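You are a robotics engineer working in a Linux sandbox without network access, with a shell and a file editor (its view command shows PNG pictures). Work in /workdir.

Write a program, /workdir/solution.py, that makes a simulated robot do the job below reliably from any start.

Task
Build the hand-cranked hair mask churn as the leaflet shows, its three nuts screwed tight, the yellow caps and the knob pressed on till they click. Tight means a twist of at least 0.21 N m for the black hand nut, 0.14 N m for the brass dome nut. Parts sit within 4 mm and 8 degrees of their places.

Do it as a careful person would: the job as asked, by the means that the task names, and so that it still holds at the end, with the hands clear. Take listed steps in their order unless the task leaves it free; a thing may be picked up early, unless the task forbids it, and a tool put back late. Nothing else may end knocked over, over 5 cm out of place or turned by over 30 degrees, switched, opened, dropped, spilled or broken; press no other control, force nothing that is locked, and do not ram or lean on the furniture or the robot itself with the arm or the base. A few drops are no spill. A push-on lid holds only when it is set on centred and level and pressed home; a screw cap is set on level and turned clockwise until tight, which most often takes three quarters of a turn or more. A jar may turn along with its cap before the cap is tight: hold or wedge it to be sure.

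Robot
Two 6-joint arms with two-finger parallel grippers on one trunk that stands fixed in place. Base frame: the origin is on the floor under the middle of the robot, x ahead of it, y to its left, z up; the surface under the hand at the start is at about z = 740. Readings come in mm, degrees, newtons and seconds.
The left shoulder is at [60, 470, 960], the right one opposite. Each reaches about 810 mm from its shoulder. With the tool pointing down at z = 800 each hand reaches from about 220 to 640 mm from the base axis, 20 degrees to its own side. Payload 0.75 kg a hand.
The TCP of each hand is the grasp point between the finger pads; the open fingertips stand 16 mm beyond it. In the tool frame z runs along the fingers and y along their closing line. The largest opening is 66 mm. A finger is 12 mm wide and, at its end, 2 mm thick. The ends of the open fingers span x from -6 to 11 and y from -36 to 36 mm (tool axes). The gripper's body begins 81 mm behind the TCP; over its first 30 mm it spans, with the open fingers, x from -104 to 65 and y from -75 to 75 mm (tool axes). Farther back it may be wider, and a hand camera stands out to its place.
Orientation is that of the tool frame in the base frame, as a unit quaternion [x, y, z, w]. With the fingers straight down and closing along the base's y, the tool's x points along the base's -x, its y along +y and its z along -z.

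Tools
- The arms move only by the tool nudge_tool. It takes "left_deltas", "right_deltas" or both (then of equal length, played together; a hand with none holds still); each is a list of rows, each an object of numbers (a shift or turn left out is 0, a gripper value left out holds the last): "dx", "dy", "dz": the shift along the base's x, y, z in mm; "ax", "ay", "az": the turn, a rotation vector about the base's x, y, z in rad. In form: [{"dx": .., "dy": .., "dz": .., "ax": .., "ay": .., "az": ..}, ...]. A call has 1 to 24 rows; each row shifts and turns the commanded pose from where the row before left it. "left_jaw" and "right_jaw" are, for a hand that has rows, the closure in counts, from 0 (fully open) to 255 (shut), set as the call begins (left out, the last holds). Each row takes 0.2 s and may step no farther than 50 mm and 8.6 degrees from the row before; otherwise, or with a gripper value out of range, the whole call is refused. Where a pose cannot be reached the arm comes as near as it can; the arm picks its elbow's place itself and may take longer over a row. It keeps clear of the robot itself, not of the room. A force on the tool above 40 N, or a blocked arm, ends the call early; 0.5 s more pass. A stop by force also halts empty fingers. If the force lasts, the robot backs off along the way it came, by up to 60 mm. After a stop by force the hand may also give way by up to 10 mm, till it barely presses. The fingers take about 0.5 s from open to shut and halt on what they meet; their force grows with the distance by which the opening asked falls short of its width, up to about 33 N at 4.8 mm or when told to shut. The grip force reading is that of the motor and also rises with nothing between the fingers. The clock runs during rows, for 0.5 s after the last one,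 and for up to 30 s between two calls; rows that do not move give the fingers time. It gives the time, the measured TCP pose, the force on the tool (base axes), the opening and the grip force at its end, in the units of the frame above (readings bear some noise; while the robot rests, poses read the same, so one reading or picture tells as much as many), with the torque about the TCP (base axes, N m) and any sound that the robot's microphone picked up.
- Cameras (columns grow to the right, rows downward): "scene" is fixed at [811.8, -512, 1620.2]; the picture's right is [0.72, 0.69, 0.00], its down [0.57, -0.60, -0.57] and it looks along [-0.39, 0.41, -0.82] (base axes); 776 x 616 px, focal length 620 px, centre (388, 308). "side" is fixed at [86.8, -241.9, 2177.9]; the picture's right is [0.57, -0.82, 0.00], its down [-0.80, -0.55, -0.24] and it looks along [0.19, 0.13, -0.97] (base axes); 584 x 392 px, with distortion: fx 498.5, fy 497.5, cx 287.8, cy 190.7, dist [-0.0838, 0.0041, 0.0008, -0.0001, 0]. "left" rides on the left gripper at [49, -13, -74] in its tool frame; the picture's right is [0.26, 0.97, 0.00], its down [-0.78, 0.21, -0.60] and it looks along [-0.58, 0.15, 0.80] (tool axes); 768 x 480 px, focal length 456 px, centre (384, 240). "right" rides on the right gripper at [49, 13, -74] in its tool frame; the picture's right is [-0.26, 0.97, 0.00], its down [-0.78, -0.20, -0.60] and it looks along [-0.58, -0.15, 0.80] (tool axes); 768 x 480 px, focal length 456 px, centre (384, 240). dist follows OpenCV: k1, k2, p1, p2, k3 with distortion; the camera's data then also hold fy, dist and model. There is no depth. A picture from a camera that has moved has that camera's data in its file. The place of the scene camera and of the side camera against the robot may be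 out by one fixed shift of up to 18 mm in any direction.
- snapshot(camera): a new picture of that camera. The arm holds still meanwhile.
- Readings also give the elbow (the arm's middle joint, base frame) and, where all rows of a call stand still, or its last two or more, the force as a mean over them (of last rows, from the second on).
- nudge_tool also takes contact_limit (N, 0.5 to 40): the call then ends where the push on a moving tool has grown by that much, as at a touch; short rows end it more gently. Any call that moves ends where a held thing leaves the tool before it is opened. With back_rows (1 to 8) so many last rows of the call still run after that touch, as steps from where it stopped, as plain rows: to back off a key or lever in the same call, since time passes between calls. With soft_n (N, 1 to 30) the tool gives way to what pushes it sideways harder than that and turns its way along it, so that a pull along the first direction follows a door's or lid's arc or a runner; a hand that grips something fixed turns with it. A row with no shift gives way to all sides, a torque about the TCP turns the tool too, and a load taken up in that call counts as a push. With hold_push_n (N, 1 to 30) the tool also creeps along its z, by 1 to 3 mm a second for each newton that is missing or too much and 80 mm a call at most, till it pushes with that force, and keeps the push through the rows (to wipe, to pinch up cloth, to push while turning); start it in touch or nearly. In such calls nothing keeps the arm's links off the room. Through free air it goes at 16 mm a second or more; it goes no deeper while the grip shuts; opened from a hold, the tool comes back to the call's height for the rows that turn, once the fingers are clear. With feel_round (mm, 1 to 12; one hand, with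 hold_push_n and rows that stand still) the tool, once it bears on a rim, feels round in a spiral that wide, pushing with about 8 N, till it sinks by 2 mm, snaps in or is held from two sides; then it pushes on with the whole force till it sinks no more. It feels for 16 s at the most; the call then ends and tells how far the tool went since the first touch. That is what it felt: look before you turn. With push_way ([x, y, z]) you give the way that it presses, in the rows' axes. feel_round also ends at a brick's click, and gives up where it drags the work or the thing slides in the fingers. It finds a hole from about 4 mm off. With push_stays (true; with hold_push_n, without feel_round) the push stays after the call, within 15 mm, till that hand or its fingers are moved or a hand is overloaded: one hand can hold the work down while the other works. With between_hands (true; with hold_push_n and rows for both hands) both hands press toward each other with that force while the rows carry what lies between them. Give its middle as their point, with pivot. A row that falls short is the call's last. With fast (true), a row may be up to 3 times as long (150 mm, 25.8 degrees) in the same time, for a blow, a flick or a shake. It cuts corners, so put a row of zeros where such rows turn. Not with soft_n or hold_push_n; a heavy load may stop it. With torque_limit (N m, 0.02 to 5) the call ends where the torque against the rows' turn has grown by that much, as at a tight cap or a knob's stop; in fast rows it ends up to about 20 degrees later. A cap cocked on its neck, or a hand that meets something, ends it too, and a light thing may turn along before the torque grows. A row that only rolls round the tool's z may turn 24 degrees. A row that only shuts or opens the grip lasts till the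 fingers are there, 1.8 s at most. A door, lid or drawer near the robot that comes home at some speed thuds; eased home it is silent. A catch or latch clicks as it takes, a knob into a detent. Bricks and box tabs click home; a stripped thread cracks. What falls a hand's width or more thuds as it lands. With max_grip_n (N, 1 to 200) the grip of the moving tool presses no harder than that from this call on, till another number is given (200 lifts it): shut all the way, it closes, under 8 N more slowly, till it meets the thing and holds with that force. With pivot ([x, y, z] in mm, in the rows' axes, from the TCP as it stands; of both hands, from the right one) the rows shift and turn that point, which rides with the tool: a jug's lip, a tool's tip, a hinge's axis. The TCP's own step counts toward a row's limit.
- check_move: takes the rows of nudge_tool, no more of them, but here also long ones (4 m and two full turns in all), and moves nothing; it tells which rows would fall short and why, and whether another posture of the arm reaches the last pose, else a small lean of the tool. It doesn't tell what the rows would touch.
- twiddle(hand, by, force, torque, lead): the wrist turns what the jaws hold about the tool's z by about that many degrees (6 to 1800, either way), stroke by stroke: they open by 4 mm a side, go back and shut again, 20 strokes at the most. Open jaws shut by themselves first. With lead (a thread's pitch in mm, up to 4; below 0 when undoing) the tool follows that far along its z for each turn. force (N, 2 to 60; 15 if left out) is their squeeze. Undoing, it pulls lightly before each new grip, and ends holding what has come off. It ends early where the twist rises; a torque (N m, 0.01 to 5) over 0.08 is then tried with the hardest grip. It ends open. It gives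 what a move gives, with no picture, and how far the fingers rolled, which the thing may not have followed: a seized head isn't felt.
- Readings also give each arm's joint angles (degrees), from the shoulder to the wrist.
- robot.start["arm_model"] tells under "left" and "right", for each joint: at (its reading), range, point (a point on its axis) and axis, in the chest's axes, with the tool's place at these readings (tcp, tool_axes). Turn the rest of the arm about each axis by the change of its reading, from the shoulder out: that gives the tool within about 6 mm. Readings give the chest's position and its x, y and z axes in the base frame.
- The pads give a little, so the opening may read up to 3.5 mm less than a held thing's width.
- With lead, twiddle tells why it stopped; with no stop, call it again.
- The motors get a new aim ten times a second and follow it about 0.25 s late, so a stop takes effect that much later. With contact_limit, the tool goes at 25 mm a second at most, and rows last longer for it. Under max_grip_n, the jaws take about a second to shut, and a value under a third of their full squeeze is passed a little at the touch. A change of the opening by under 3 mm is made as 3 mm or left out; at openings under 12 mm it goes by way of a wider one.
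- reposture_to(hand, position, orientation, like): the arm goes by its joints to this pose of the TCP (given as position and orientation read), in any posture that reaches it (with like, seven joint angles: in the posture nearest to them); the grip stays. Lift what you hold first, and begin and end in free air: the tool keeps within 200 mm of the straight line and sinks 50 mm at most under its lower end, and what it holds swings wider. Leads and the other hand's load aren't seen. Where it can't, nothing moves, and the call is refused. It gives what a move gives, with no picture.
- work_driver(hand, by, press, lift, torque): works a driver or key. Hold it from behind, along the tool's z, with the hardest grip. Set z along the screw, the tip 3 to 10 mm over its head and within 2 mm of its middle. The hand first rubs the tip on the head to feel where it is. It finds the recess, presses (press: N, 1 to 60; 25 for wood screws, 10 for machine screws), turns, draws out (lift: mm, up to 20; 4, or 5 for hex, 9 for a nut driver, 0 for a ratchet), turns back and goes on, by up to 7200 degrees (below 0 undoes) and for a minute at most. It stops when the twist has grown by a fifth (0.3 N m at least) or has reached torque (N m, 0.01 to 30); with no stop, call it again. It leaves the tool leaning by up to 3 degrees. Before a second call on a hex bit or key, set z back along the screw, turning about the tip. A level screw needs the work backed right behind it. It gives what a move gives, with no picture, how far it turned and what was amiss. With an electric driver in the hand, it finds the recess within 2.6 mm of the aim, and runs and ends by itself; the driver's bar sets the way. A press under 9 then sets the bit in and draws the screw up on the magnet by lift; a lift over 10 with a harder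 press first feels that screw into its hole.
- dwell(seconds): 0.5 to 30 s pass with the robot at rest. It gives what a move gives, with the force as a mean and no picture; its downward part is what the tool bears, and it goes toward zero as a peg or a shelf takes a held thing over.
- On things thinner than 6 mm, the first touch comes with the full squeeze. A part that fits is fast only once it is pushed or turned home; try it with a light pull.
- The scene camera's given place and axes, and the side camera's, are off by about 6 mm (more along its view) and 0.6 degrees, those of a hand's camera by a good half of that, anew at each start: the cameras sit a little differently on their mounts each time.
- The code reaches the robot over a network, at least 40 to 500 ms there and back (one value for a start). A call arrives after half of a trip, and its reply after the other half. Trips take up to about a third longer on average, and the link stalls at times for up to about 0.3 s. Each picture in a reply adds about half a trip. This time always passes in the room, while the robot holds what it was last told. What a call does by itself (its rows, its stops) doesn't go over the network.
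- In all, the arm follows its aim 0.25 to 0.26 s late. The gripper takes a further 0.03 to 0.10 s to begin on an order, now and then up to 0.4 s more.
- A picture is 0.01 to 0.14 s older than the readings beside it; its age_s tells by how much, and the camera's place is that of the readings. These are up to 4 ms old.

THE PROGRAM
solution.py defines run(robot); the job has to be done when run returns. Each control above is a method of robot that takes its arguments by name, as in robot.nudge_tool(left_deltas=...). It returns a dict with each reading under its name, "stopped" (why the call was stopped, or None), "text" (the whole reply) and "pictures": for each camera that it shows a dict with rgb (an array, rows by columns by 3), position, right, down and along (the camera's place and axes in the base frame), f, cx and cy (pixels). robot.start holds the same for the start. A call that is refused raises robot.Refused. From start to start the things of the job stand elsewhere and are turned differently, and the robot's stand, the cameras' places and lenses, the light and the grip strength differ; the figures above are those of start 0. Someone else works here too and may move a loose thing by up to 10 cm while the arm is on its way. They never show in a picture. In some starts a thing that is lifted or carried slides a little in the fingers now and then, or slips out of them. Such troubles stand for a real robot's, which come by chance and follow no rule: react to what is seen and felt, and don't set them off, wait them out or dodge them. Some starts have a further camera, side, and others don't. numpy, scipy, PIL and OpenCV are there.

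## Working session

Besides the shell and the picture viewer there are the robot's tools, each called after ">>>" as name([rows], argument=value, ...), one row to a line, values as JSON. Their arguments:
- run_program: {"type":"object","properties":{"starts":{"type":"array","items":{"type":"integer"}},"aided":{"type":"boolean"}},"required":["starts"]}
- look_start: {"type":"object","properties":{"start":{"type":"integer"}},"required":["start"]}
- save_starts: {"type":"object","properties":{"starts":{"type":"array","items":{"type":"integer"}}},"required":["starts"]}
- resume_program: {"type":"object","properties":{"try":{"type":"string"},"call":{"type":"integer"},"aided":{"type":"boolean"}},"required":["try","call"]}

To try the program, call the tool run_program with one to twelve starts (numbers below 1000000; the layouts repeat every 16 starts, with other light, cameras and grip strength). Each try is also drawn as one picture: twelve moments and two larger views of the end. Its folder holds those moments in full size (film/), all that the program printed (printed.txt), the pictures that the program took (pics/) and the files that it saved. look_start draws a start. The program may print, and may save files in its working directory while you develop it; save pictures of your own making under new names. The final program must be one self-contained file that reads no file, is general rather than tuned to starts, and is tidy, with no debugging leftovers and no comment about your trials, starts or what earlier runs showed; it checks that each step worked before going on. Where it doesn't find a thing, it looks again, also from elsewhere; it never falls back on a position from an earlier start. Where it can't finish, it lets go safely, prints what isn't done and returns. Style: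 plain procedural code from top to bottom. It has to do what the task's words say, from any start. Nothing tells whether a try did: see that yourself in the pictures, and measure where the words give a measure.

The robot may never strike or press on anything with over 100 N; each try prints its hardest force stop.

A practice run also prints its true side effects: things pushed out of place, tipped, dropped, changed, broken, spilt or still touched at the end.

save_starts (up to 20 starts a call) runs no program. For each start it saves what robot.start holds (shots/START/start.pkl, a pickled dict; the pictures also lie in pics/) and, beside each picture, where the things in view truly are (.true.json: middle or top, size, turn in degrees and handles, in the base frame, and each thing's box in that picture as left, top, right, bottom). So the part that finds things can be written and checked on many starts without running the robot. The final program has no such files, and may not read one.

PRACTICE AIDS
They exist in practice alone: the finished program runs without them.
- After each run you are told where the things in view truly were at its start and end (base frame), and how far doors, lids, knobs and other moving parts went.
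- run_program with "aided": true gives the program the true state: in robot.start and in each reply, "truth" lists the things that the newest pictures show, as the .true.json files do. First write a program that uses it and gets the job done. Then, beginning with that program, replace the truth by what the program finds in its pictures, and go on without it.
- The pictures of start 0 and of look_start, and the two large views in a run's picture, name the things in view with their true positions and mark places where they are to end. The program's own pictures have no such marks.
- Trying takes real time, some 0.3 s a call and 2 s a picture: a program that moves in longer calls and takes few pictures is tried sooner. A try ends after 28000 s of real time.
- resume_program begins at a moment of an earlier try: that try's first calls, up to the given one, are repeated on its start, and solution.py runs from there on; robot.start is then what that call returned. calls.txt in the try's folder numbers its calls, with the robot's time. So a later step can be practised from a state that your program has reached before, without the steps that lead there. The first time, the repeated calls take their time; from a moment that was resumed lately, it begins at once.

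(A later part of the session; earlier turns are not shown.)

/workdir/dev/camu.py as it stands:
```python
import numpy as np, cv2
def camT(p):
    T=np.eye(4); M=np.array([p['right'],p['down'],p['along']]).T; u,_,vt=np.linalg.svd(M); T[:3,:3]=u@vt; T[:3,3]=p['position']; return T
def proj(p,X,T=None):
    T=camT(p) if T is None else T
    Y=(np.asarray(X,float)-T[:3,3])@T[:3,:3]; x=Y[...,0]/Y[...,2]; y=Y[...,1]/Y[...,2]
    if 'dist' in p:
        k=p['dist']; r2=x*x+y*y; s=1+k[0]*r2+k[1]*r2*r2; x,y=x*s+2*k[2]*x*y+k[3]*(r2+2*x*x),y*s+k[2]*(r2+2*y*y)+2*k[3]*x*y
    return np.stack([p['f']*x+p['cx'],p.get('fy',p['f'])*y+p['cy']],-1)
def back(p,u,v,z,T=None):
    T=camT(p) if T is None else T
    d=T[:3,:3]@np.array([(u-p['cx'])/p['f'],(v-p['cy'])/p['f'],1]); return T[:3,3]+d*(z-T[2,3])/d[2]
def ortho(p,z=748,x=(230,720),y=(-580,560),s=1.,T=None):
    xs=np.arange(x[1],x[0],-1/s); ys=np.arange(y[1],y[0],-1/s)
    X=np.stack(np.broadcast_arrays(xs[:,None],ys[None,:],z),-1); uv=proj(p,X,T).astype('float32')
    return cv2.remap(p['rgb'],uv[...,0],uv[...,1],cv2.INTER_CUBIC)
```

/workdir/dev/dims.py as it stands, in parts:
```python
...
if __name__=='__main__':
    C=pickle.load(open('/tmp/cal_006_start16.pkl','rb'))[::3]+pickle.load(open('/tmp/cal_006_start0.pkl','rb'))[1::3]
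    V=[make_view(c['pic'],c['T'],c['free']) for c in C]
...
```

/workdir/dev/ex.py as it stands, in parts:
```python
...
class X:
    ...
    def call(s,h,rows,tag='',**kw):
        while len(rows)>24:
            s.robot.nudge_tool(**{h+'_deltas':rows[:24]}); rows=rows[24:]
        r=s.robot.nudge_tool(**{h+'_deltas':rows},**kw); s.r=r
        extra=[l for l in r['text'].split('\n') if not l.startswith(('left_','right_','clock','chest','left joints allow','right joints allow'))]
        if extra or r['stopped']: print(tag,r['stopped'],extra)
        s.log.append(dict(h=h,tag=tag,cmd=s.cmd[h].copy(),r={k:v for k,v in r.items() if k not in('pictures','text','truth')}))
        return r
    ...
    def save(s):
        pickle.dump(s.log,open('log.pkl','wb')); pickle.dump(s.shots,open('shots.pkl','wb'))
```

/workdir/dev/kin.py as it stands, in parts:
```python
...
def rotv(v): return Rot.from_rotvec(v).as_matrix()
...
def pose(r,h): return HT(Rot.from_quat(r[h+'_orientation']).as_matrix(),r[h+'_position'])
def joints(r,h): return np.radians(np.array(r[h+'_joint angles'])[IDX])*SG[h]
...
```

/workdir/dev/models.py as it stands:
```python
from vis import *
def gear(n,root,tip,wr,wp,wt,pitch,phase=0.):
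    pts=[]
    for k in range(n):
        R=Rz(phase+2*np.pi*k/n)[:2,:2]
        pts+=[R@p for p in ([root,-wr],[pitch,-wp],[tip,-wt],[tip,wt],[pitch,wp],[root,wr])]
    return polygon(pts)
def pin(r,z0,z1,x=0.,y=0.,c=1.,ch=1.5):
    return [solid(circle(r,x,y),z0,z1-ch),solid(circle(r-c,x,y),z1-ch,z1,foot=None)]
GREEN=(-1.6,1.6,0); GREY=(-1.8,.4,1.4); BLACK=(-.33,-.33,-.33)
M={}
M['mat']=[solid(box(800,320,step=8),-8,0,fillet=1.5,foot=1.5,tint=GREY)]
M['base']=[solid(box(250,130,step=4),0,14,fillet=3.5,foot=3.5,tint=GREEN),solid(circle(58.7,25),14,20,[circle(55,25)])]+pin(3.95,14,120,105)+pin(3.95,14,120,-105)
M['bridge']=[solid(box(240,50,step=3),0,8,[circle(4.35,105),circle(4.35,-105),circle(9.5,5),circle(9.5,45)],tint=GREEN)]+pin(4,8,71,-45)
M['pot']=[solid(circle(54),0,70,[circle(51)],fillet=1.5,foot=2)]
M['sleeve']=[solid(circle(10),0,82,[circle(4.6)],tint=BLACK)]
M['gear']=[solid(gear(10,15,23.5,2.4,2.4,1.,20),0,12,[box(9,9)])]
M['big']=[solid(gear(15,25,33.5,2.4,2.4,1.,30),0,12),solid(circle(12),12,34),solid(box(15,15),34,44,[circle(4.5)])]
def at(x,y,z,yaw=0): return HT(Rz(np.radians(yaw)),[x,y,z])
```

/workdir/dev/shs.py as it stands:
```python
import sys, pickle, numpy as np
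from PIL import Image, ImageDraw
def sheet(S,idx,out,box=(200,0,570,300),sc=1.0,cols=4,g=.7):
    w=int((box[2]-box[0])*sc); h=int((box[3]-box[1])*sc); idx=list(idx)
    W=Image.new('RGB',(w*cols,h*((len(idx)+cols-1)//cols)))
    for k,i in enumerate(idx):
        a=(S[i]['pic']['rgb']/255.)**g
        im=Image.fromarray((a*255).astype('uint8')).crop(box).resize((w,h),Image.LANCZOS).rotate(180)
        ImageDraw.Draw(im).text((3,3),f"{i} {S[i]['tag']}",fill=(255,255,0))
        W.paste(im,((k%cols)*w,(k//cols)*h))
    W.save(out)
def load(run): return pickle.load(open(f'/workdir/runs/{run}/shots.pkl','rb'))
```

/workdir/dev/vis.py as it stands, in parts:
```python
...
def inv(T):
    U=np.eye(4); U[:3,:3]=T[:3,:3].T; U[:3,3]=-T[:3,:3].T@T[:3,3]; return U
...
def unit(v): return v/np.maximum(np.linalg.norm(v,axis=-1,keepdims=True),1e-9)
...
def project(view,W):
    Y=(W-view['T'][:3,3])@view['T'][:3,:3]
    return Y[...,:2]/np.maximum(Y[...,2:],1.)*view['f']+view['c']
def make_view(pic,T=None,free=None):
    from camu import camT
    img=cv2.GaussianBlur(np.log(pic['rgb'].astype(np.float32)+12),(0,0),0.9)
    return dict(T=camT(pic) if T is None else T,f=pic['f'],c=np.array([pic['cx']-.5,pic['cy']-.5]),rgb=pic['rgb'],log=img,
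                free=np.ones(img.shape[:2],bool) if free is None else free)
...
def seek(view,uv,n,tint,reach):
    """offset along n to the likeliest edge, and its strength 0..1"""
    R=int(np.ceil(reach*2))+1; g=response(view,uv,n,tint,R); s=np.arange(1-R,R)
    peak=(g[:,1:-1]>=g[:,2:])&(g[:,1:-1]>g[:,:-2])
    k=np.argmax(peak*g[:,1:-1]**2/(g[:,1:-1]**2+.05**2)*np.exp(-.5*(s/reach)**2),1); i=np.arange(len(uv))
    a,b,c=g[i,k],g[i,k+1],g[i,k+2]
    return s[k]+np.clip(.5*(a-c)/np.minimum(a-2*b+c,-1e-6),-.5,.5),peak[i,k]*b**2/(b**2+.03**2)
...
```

View /tmp/a.png

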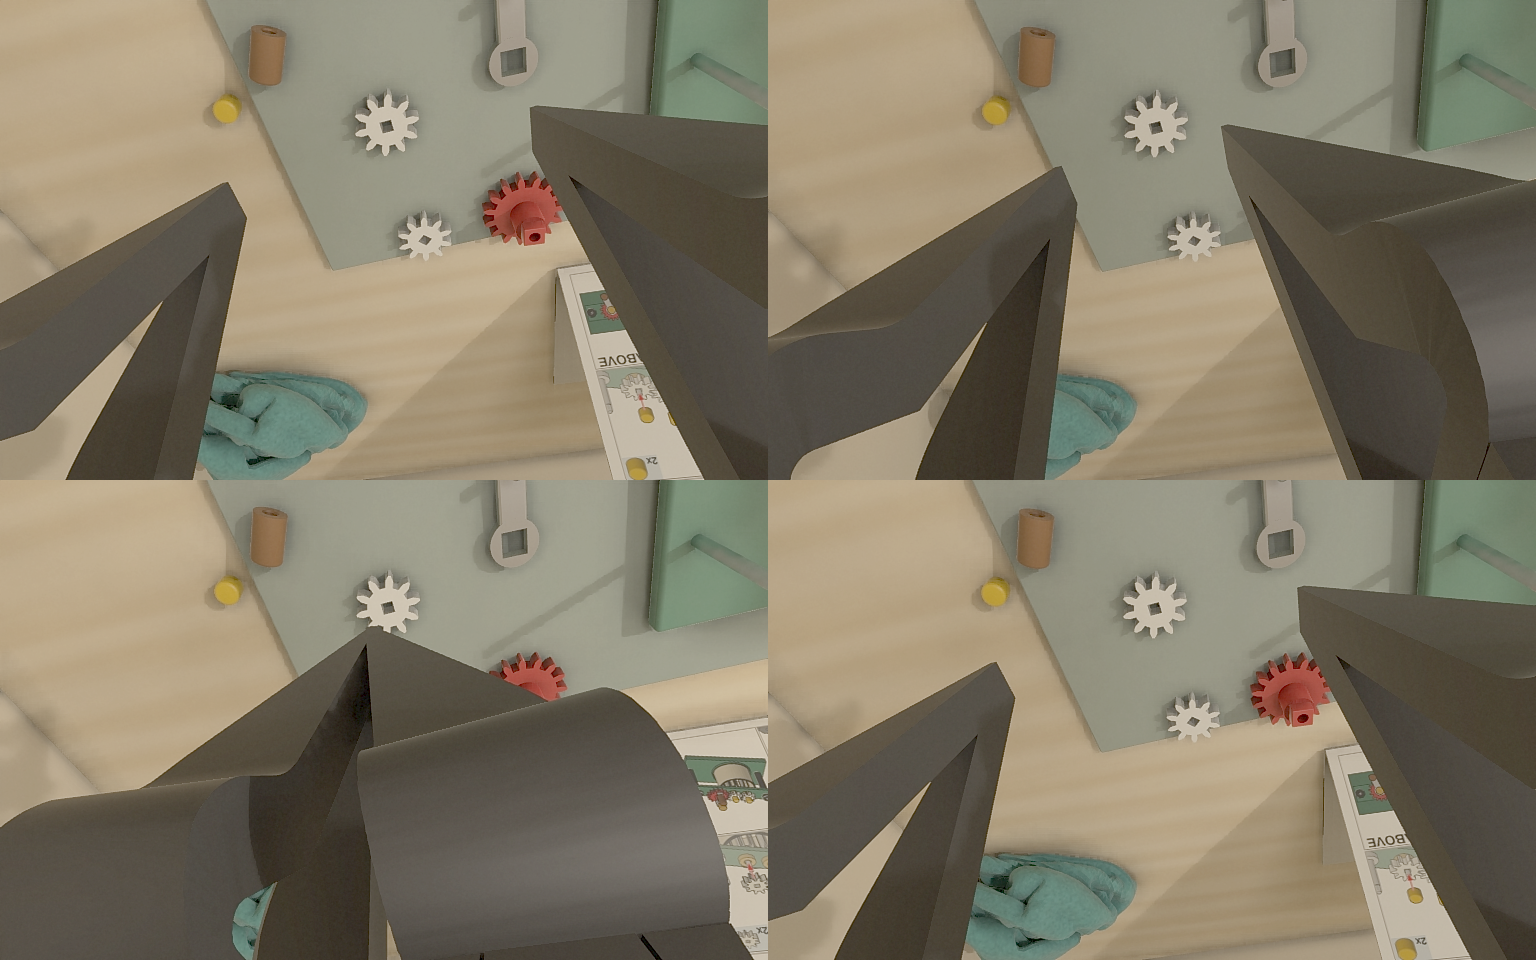

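```bash
cd /workdir; export OMP_NUM_THREADS=1; cat > dev/fing.py <<'E'
import sys; sys.path.insert(0,'/workdir/dev')
from models import *
from camu import camT
from shs import load
np.set_printoptions(precision=2,suppress=True,linewidth=200)
S=load('006_start16'); Ms={}
for h in ('right','left'):
    A=np.array([inv(pose(s['r'],h))@camT(s['pic']) for s in S if s['cam']==h]); Ms[h]=HT(Rot.from_matrix(A[:,:3,:3]).mean().as_matrix(),A[:,:3,3].mean(0))
    print(h,Ms[h][:3,3],A[:,:3,3].std(0),Rot.from_matrix(Ms[h][:3,:3]).as_quat().round(5).tolist(),Rot.from_matrix(Ms[h][:3,:3]).as_euler('ZYZ',degrees=True))
T=Ms['right']
def tri(obs):
    A=np.zeros((3,3));b=np.zeros(3)
    for y,u,v in obs:
        d=unit(T[:3,:3]@[(u-383.5)/455.9,(v-239.5)/455.9,1]); P=np.eye(3)-np.outer(d,d); A+=P; b+=P@(T[:3,3]-[0,y,0])
    return np.linalg.solve(A,b)
print('A',tri([(-33,228,183),(-17.5,293,167),(0,369,148)]),tri([(33,530,107),(17.5,454,126)]))
print('B',tri([(-33,246,217),(-17.5,309,203)]),tri([(33,533,152),(17.5,460,169)]))
print('N',tri([(-33,209,255),(-17.5,281,239)]),tri([(33,569,176),(17.5,483,196)]))
print('K1',tri([(-33,36,345),(-17.5,128,323),(0,285,293)]),tri([(17.5,571,237),(33,745,197)]))
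print('K2',tri([(-17.5,0,338),(0,150,305)]),tri([(17.5,756,181),(0,548,223)]))
print('H',tri([(-33,35,428),(-17.5,152,410)]),tri([(17.5,591,337),(33,768,310)]))
print('bulge',tri([(17.5,612,221),(0,360,272)]))
E
python3 dev/fing.py; grep -o '"right": \[[^]]*\]' start0/pics/000_right.json; cat start0/pics/000_right.json
```

```text
right [ 49.55  12.75 -74.07] [0.45 0.67 0.19] [-0.19165, -0.24934, 0.75216, 0.5791] [-165.14   36.66  -90.05]
left [ 48.94 -11.9  -74.82] [0.66 0.36 0.22] [-0.24922, -0.19161, 0.57876, 0.75247] [165.12  36.65 -89.99]
A [ 9.19 -1.13 15.82] [ 9.6  -0.28 15.7 ]
B [ 0.64 -0.24 13.9 ] [ 0.36 -0.74 13.96]
N [ 3.33 -2.73 -2.57] [ 2.49  1.78 -1.55]
K1 [ 18.88  -6.99 -37.48] [ 20.     6.01 -38.6 ]
K2 [ 24.69 -17.37 -42.31] [ 22.64  21.26 -39.56]
H [ 11.79  -6.7  -44.34] [ 11.71   5.93 -44.5 ]
bulge [ 29.09   5.56 -48.98]
"right": [0.2546, 0.9669, -0.0116]
{"position": [349.5, -269.6, 1097.3], "right": [0.2546, 0.9669, -0.0116], "down": [0.7835, -0.1991, 0.5886], "along": [0.5669, -0.159, -0.8083], "f": 455.9, "cx": 384.0, "cy": 240.0, "age_s": 0.046}
```

```bash
cd /workdir; export OMP_NUM_THREADS=1; cat > dev/fing.py <<'E'
import sys; sys.path.insert(0,'/workdir/dev')
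from models import *
from camu import camT
from shs import load
from PIL import Image
np.set_printoptions(precision=2,suppress=True,linewidth=200)
for h in ('right','left'):
    A=np.array([inv(pose(r,h))@camT(r['pictures'][h]) for r in (pickle.load(open(f'shots/{s}/start.pkl','rb')) for s in range(16))])
    print(h,A[:,:3,3].mean(0),A[:,:3,3].std(0),Rot.from_matrix(A[:,:3,:3]).mean().as_euler('ZYZ',degrees=True))
def mount(h):
    s=1 if h=='right' else -1
    return HT(Rot.from_euler('ZYZ',[-165.1*s,36.65,-90],degrees=True).as_matrix(),[48.9,13*s,-74.4])
V=np.array([[9.4,0,16],[9.4,1.5,16],[.4,0,14],[.4,1.5,14],[19.5,6.5,-38],[23,19,-41],[-12,6,-38],[-12,19,-41]])
D=[]
for run in ('006_start16','006_start0'):
    for s in load(run):
        if s['tag'].startswith('jaw'): D.append(dict(key=(run,s['cam']),w=s['r'][s['cam']+'_width'],v=make_view(s['pic'])))
keys=sorted({d['key'] for d in D}); X=np.zeros((len(keys),6))
def pts(d,V,x):
    d['v']['T']=mount(d['key'][1])@HT(rotv(x[3:]),x[:3]); out=[]
    for sg in (-1,1):
        W=(V+[0,d['w']/2,0])*[1,sg,1]; out.append(project(d['v'],W))
    return out
def samples(d,V,x):
    rows=[]; P=pts(d,V,x)
    for k,uv in enumerate(P):
        idx=cv2.convexHull(uv.astype('f4'),returnPoints=False)[:,0]
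        for a,b in zip(idx,np.roll(idx,-1)):
            if a>3 and b>3: continue
            L=np.linalg.norm(uv[b]-uv[a]); n=int(min(L/2.5,25))
            for t in (np.arange(n)+.5)/max(n,1):
                if L>60: t=t*.7 if a<4 else 1-t*.7
                rows.append((k,a,b,t))
    return np.array(rows)
def where(d,V,x,rows):
    P=np.array(pts(d,V,x)); k,a,b=rows[:,:3].T.astype(int); A,B=P[k,a],P[k,b]; t=unit(B-A)
    return A+rows[:,3:]*(B-A),np.c_[t[:,1],-t[:,0]]
V0=V.copy()
for reach in (10,10,8,6,4,3,2,2,1.5,1.5,1.5):
    J=[];b=[];w=[]
    for d in D:
        i=keys.index(d['key']); rows=samples(d,V,X[i]); uv,n=where(d,V,X[i],rows)
        ok=(uv[:,0]>10)&(uv[:,0]<758)&(uv[:,1]<400)
        if d['w']<30: ok&=uv[:,1]<(260 if d['w']>5 else 200)
        if d['w']<5: ok&=(rows[:,1]==5)|(rows[:,2]==5)
        rows,uv,n=rows[ok],uv[ok],n[ok]; off,s=seek(d['v'],uv,n,np.tile(BLACK,(len(uv),1)),reach); Jd=np.zeros((len(uv),24+6*len(keys)))
        for j in range(24):
            U=V.copy(); U.flat[j]+=.01; Jd[:,j]=((where(d,U,X[i],rows)[0]-uv)*n).sum(1)/.01
        for j in range(6):
            x=X[i].copy(); x[j]+=1e-4; Jd[:,24+6*i+j]=((where(d,V,x,rows)[0]-uv)*n).sum(1)/1e-4
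        J.append(Jd); b.append(off); w.append(s); d['uv']=uv
    J=np.vstack(J); b=np.hstack(b); s=np.hstack(w); sd=np.r_[[1.]*12,[3.]*12,np.tile([2,2,2,.004,.004,.004],len(keys))]; cur=np.r_[(V-V0).ravel(),X.ravel()]; x=np.zeros(len(sd))
    for _ in range(5):
        w=s/(1+((b-J@x)/(.5*reach))**2); x=np.linalg.solve(J.T@(J*w[:,None])+np.diag(sd**-2),J.T@(w*b)-cur/sd**2)
    V+=x[:24].reshape(8,3); X+=x[24:].reshape(-1,6); print(reach,np.median(abs(b-J@x)),s.mean())
print(V); print(keys); print(X*[1,1,1,57.3,57.3,57.3])
ims=[]
for d in (D[0],D[2],D[4],D[9]):
    im=((d['v']['rgb']/255.)**.5*255).astype('u1')
    for uv in pts(d,V,X[keys.index(d['key'])]): cv2.polylines(im,[cv2.convexHull(uv.astype('i4'))],True,(255,0,255))
    ims.append(im)
Image.fromarray(np.vstack([np.hstack(ims[:2]),np.hstack(ims[2:])])).save('/tmp/a.png')
E
python3 dev/fing.py
```

```text
right [ 48.44  12.81 -74.07] [0.71 0.86 0.16] [-165.1    36.61  -90.03]
left [ 48.53 -12.81 -74.7 ] [0.68 0.93 0.12] [165.14  36.6  -89.96]
10 1.6447863174369568 0.8904167182271839
10 0.8429657276525035 0.953372668385792
8 0.842374564121991 0.9610497152110611
6 0.6741486571184883 0.9506755040775319
4 0.2752914243156141 0.9443132633318727
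3 0.19251895015274995 0.9767117210827436
2 0.1611175076683914 0.9744318767228956
2 0.15990211868800952 0.9749832336246381
1.5 0.14861553953811352 0.9668670097833172
1.5 0.14329507599791053 0.9585693125575298
1.5 0.14156705054200494 0.9561598955870321
[[  9.59  -0.03  15.37]
 [  9.48   1.46  15.77]
 [ -0.15  -0.17  15.  ]
 [  0.4    1.5   14.  ]
 [ 19.5    6.5  -38.  ]
 [ 20.67  25.32 -38.71]
 [-18.32   4.9  -35.85]
 [-12.    19.   -41.  ]]
[('006_start0', 'left'), ('006_start0', 'right'), ('006_start16', 'left'), ('006_start16', 'right')]
[[ 2.23 -1.35 -2.63  0.38  0.1   0.39]
 [-1.36  0.75  2.01 -0.33 -0.15  0.23]
 [ 3.79  0.36 -3.71 -0.07  0.07  0.07]
 [ 0.19 -0.84  0.38 -0.06  0.08 -0.07]]
```

View /tmp/a.png

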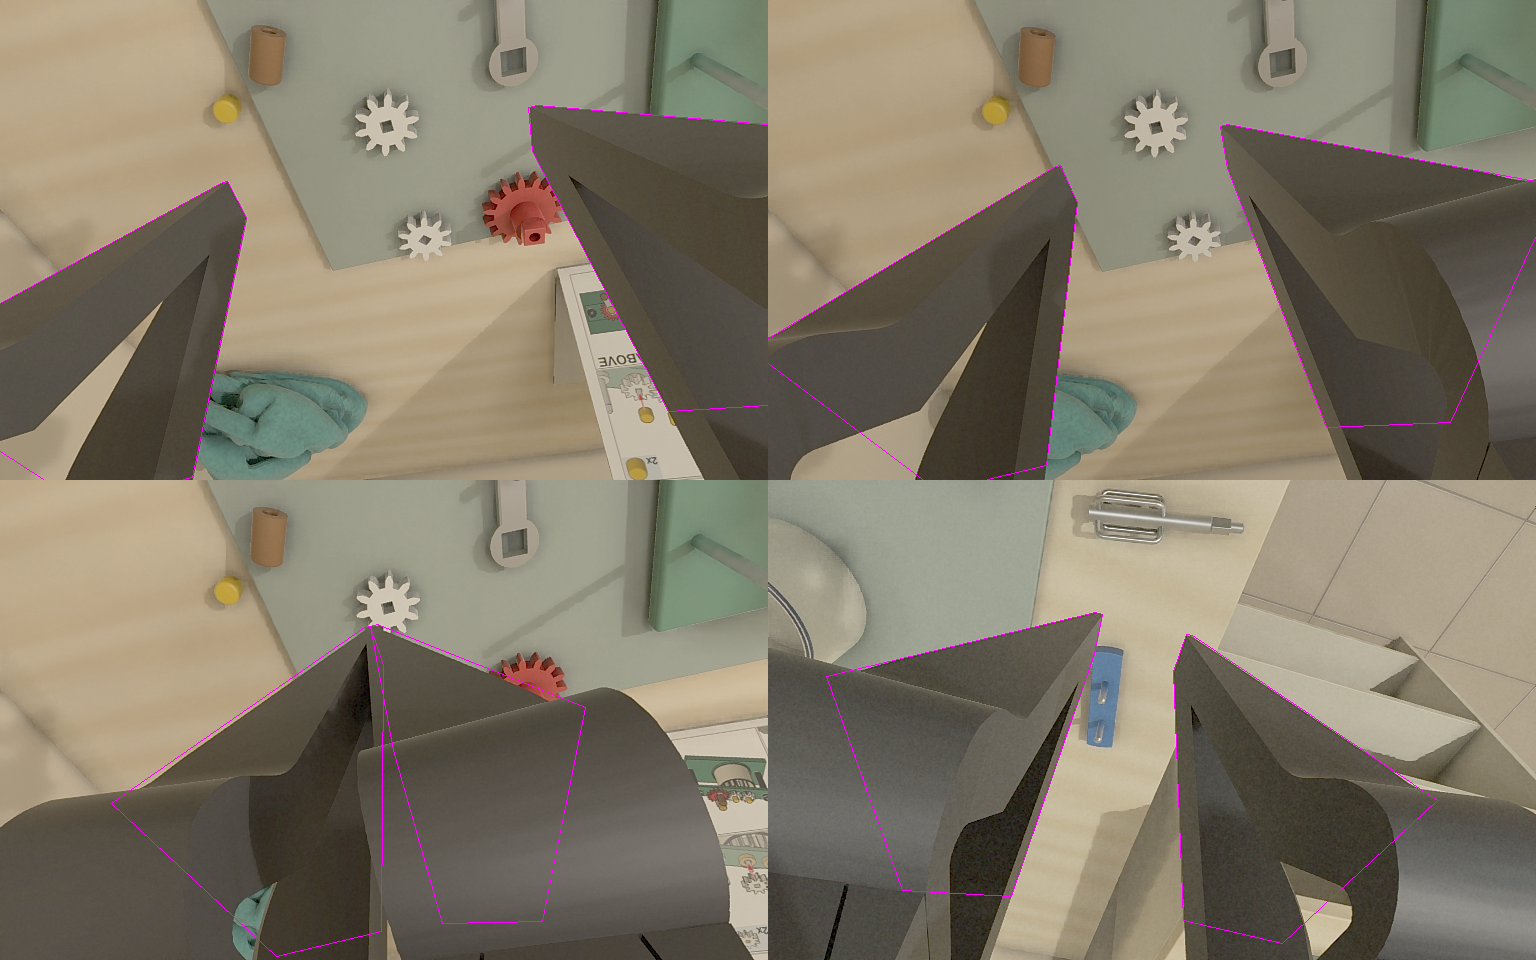

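```bash
cd /workdir; export OMP_NUM_THREADS=1; python3 - <<'E'
import sys; sys.path.insert(0,'dev')
from shs import *
S=load('005_start0')
sheet(S,[30,31,32,33,34,35,2,3,12,13,18,16],'/tmp/a.png',box=(230,0,560,300),sc=1.15,cols=4)
E
```

```text
(no output)
```

View /tmp/a.png

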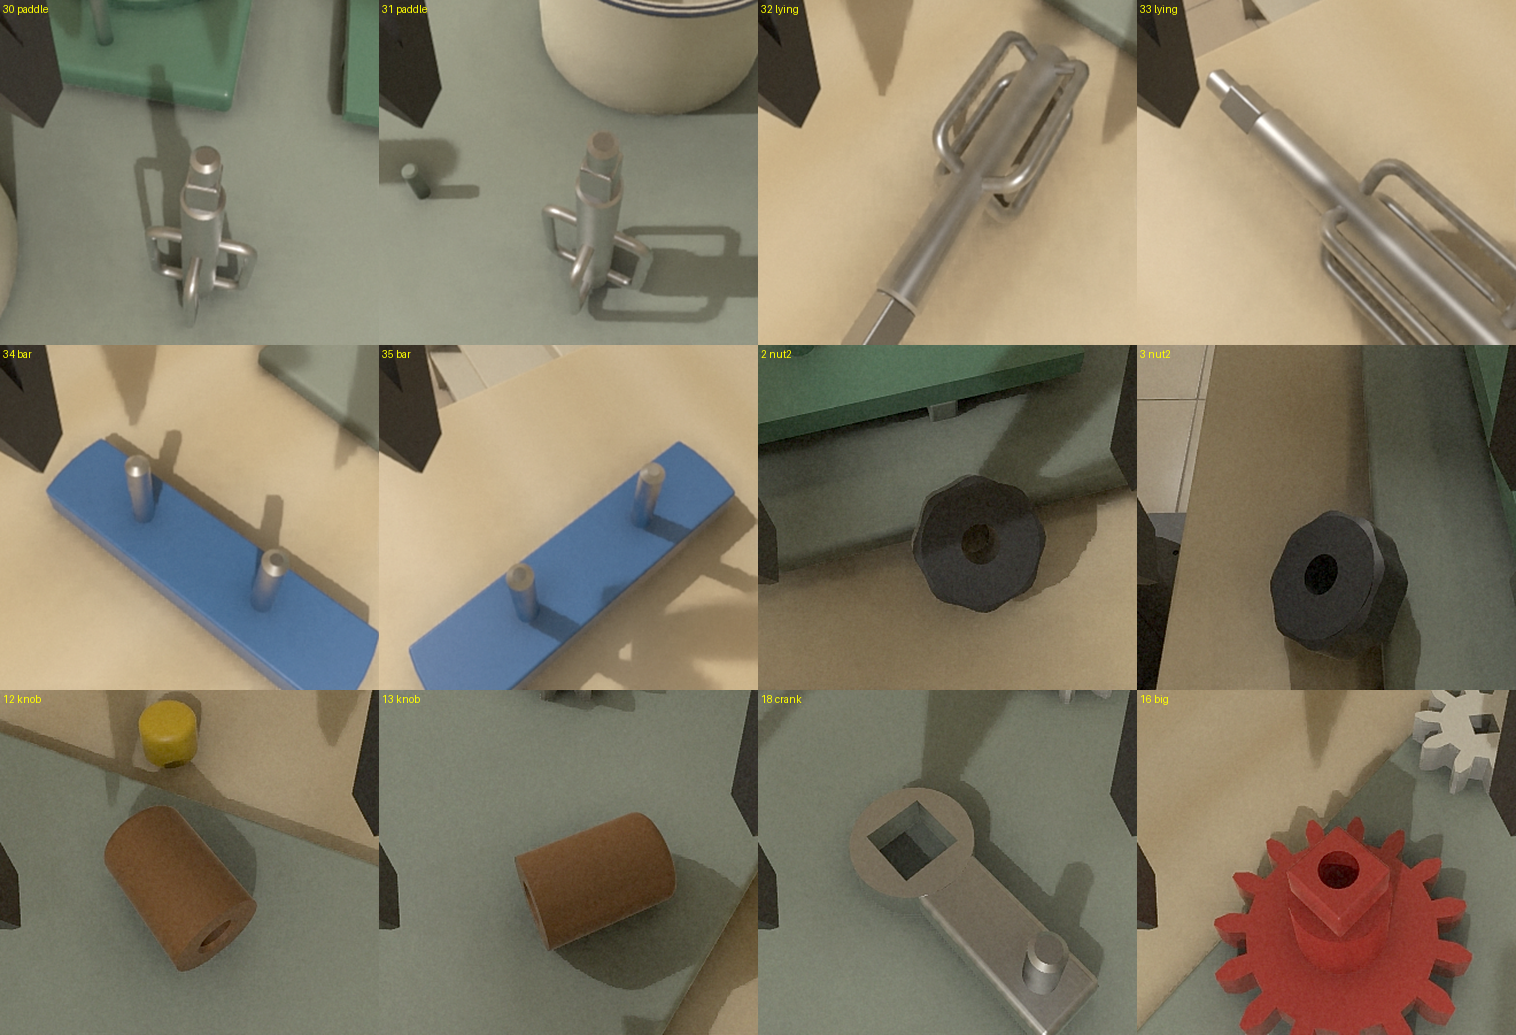

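```bash
cd /workdir; export OMP_NUM_THREADS=1; python3 - <<'E'
import sys; sys.path.insert(0,'dev')
from kin import *
np.set_printoptions(precision=0,suppress=True,linewidth=200)
for s in range(16):
    r=pickle.load(open(f'shots/{s}/start.pkl','rb'))
    print(s,np.array(r['left_position']),np.array(r['right_position']),np.degrees(joints(r,'left')),np.degrees(joints(r,'right')),np.array(r['chest position']),list(r['pictures']))
print([k for k in r]); print([ (j['range']) for j in r['arm_model']['right']['joints']] if 'joints' in r['arm_model']['right'] else r['arm_model']['right'])
print(r['text'][-600:])
E
```

```text
0 [ 339.   98. 1044.] [ 397. -284. 1023.] [-53.  23.  62.  -0.  97. -53.] [29.  6. 90.  0. 85. 29.] [ -0.  -0. 960.] ['scene', 'right', 'left', 'side']
1 [ 323.  144. 1020.] [ 328. -129.  984.] [-51.  12.  81.  -0.  87. -51.] [52. 16. 83.  0. 82. 52.] [  0.  -0. 960.] ['scene', 'right', 'left', 'side']
2 [ 367.  199. 1017.] [ 340.  -90. 1009.] [-42.  11.  85.   0.  86. -41.] [54. 24. 66.  0. 91. 53.] [ -0.  -0. 960.] ['scene', 'right', 'left', 'side']
3 [ 410.  279. 1002.] [ 274.  -90. 1074.] [-29.   9.  90.  -0.  82. -29.] [61. 16. 65.  0. 99. 60.] [ -0.   0. 960.] ['scene', 'right', 'left', 'side']
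4 [ 279.   72. 1071.] [ 377. -179. 1005.] [-61.  21.  60.  -0. 101. -61.] [43. 15. 81.  0. 85. 42.] [ -0.  -0. 960.] ['scene', 'right', 'left', 'side']
5 [ 276.   86. 1083.] [ 321. -147. 1004.] [-61.  18.  62.  -0. 102. -60.] [51. 12. 85.  0. 84. 51.] [  0.  -0. 960.] ['scene', 'right', 'left', 'side']
6 [ 366.  200. 1022.] [ 264. -116. 1075.] [-41.  10.  84.  -0.  86. -41.] [60. 10. 74.  0. 97. 60.] [  0.  -0. 960.] ['scene', 'right', 'left', 'side']
7 [ 342.   86. 1037.] [ 309. -170. 1089.] [-54.  25.  59.  -0.  97. -54.] [50.  7. 76.  0. 98. 50.] [ -0.  -0. 960.] ['scene', 'right', 'left', 'side']
8 [349.  41. 992.] [ 394. -326. 1055.] [-56.  35.  51.  -0.  95. -56.] [23.  1. 90.  0. 90. 23.] [ -0.   0. 960.] ['scene', 'right', 'left', 'side']
9 [ 330.  124. 1003.] [ 301. -186. 1092.] [-52.  17.  78.  -0.  86. -52.] [50.  4. 80.  0. 98. 50.] [  0.  -0. 960.] ['scene', 'right', 'left', 'side']
10 [ 317.  156. 1034.] [ 321. -147. 1044.] [-51.  10.  83.  -0.  88. -50.] [51. 12. 78.  0. 91. 51.] [  0.   0. 960.] ['scene', 'right', 'left', 'side']
11 [ 275.   89. 1069.] [ 364. -204. 1043.] [-61.  17.  66.  -0.  98. -60.] [41.  9. 82.  0. 90. 41.] [  0.  -0. 960.] ['scene', 'right', 'left', 'side']
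12 [ 315.  160. 1070.] [ 317. -156. 1077.] [-50.   9.  77.  -0.  95. -50.] [51. 10. 74. -0. 97. 50.] [ -0.   0. 960.] ['scene', 'right', 'left', 'side']
13 [ 323.  143. 1041.] [ 334. -112. 1016.] [-51.  12.  78.  -0.  91. -51.] [53. 19. 72.  0. 89. 52.] [  0.  -0. 960.] ['scene', 'right', 'left', 'side']
14 [ 278.   79. 1059.] [ 370. -244. 1045.] [-61.  19.  65.  -0.  97. -61.] [36.  5. 86.  0. 89. 36.] [ -0.  -0. 960.] ['scene', 'right', 'left', 'side']
15 [ 318.  155. 1057.] [ 333. -116. 1021.] [-51.  10.  78.  -0.  93. -50.] [52. 18. 73.  0. 90. 52.] [ -0.  -0. 960.] ['scene', 'right', 'left', 'side']
['stopped', 'text', 'clock', 'left_position', 'left_orientation', 'left_contact_force', 'left_moment', 'left_width', 'left_grasp_force', 'left_joint angles', 'left_elbow', 'right_position', 'right_orientation', 'right_contact_force', 'right_moment', 'right_width', 'right_grasp_force', 'right_joint angles', 'right_elbow', 'chest position', 'chest axes', 'pictures', 'arm_model']
{'at': [52.4, 18.24, 0.0, 72.8, 0.07, 89.95, 52.12], 'range': [[-175.0, 175.0], [-104.0, 70.0], [0.0, 0.0], [2.0, 178.0], [-175.0, 175.0], [-105.0, 126.0], [-175.0, 175.0]], 'point': [[60.0, -470.0, -48.1], [60.0, -470.0, 0.0], [60.0, -470.0, 0.0], [151.8, -350.8, 266.3], [273.8, -192.3, 262.7], [334.8, -113.1, 260.8], [333.6, -114.5, 156.1]], 'axis': [[0.0, 0.0, 1.0], [-0.7923, 0.6101, 0.0], [0.0, 0.0, 0.0], [-0.7923, 0.6101, 0.0], [0.61, 0.7922, -0.0181], [-0.7923, 0.6101, 0.0013], [-0.0116, -0.0129, -0.9999]], 'slides': [False, False, False, False, False, False, False], 'tcp': [332.6, -115.7, 61.1], 'tool_axes': [[-0.9999, -0.004, 0.0108], [-0.0042, 0.9999, -0.0129], [-0.0108, -0.0129, -0.9999]]}
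left_contact_force: [0.5, 0.5, -0.5]
left_moment: [0.01, -0.01, 0.01]
left_width: 66.0
left_grasp_force: 0.0
left_joint angles: [50.8, 10.0, 0.0, 77.8, 0.0, 93.2, 50.5]
left_elbow: [130.1, 384.0, 1245.2]
right_position: [332.7, -115.8, 1021.0]
right_orientation: [-0.002, 1.0, -0.006, -0.005]
right_contact_force: [0.2, 0.2, 0.8]
right_moment: [0.03, 0.0, 0.01]
right_width: 66.0
right_grasp_force: 0.1
right_joint angles: [52.4, 18.2, 0.0, 72.8, 0.1, 90.0, 52.1]
right_elbow: [152.0, -350.9, 1226.0]
chest position: [-0.0, -0.2, 960.0]
chest axes: [[1.0, 0.0, 0.0], [0.0, 1.0, 0.0], [0.0, 0.0, 1.0]]
```

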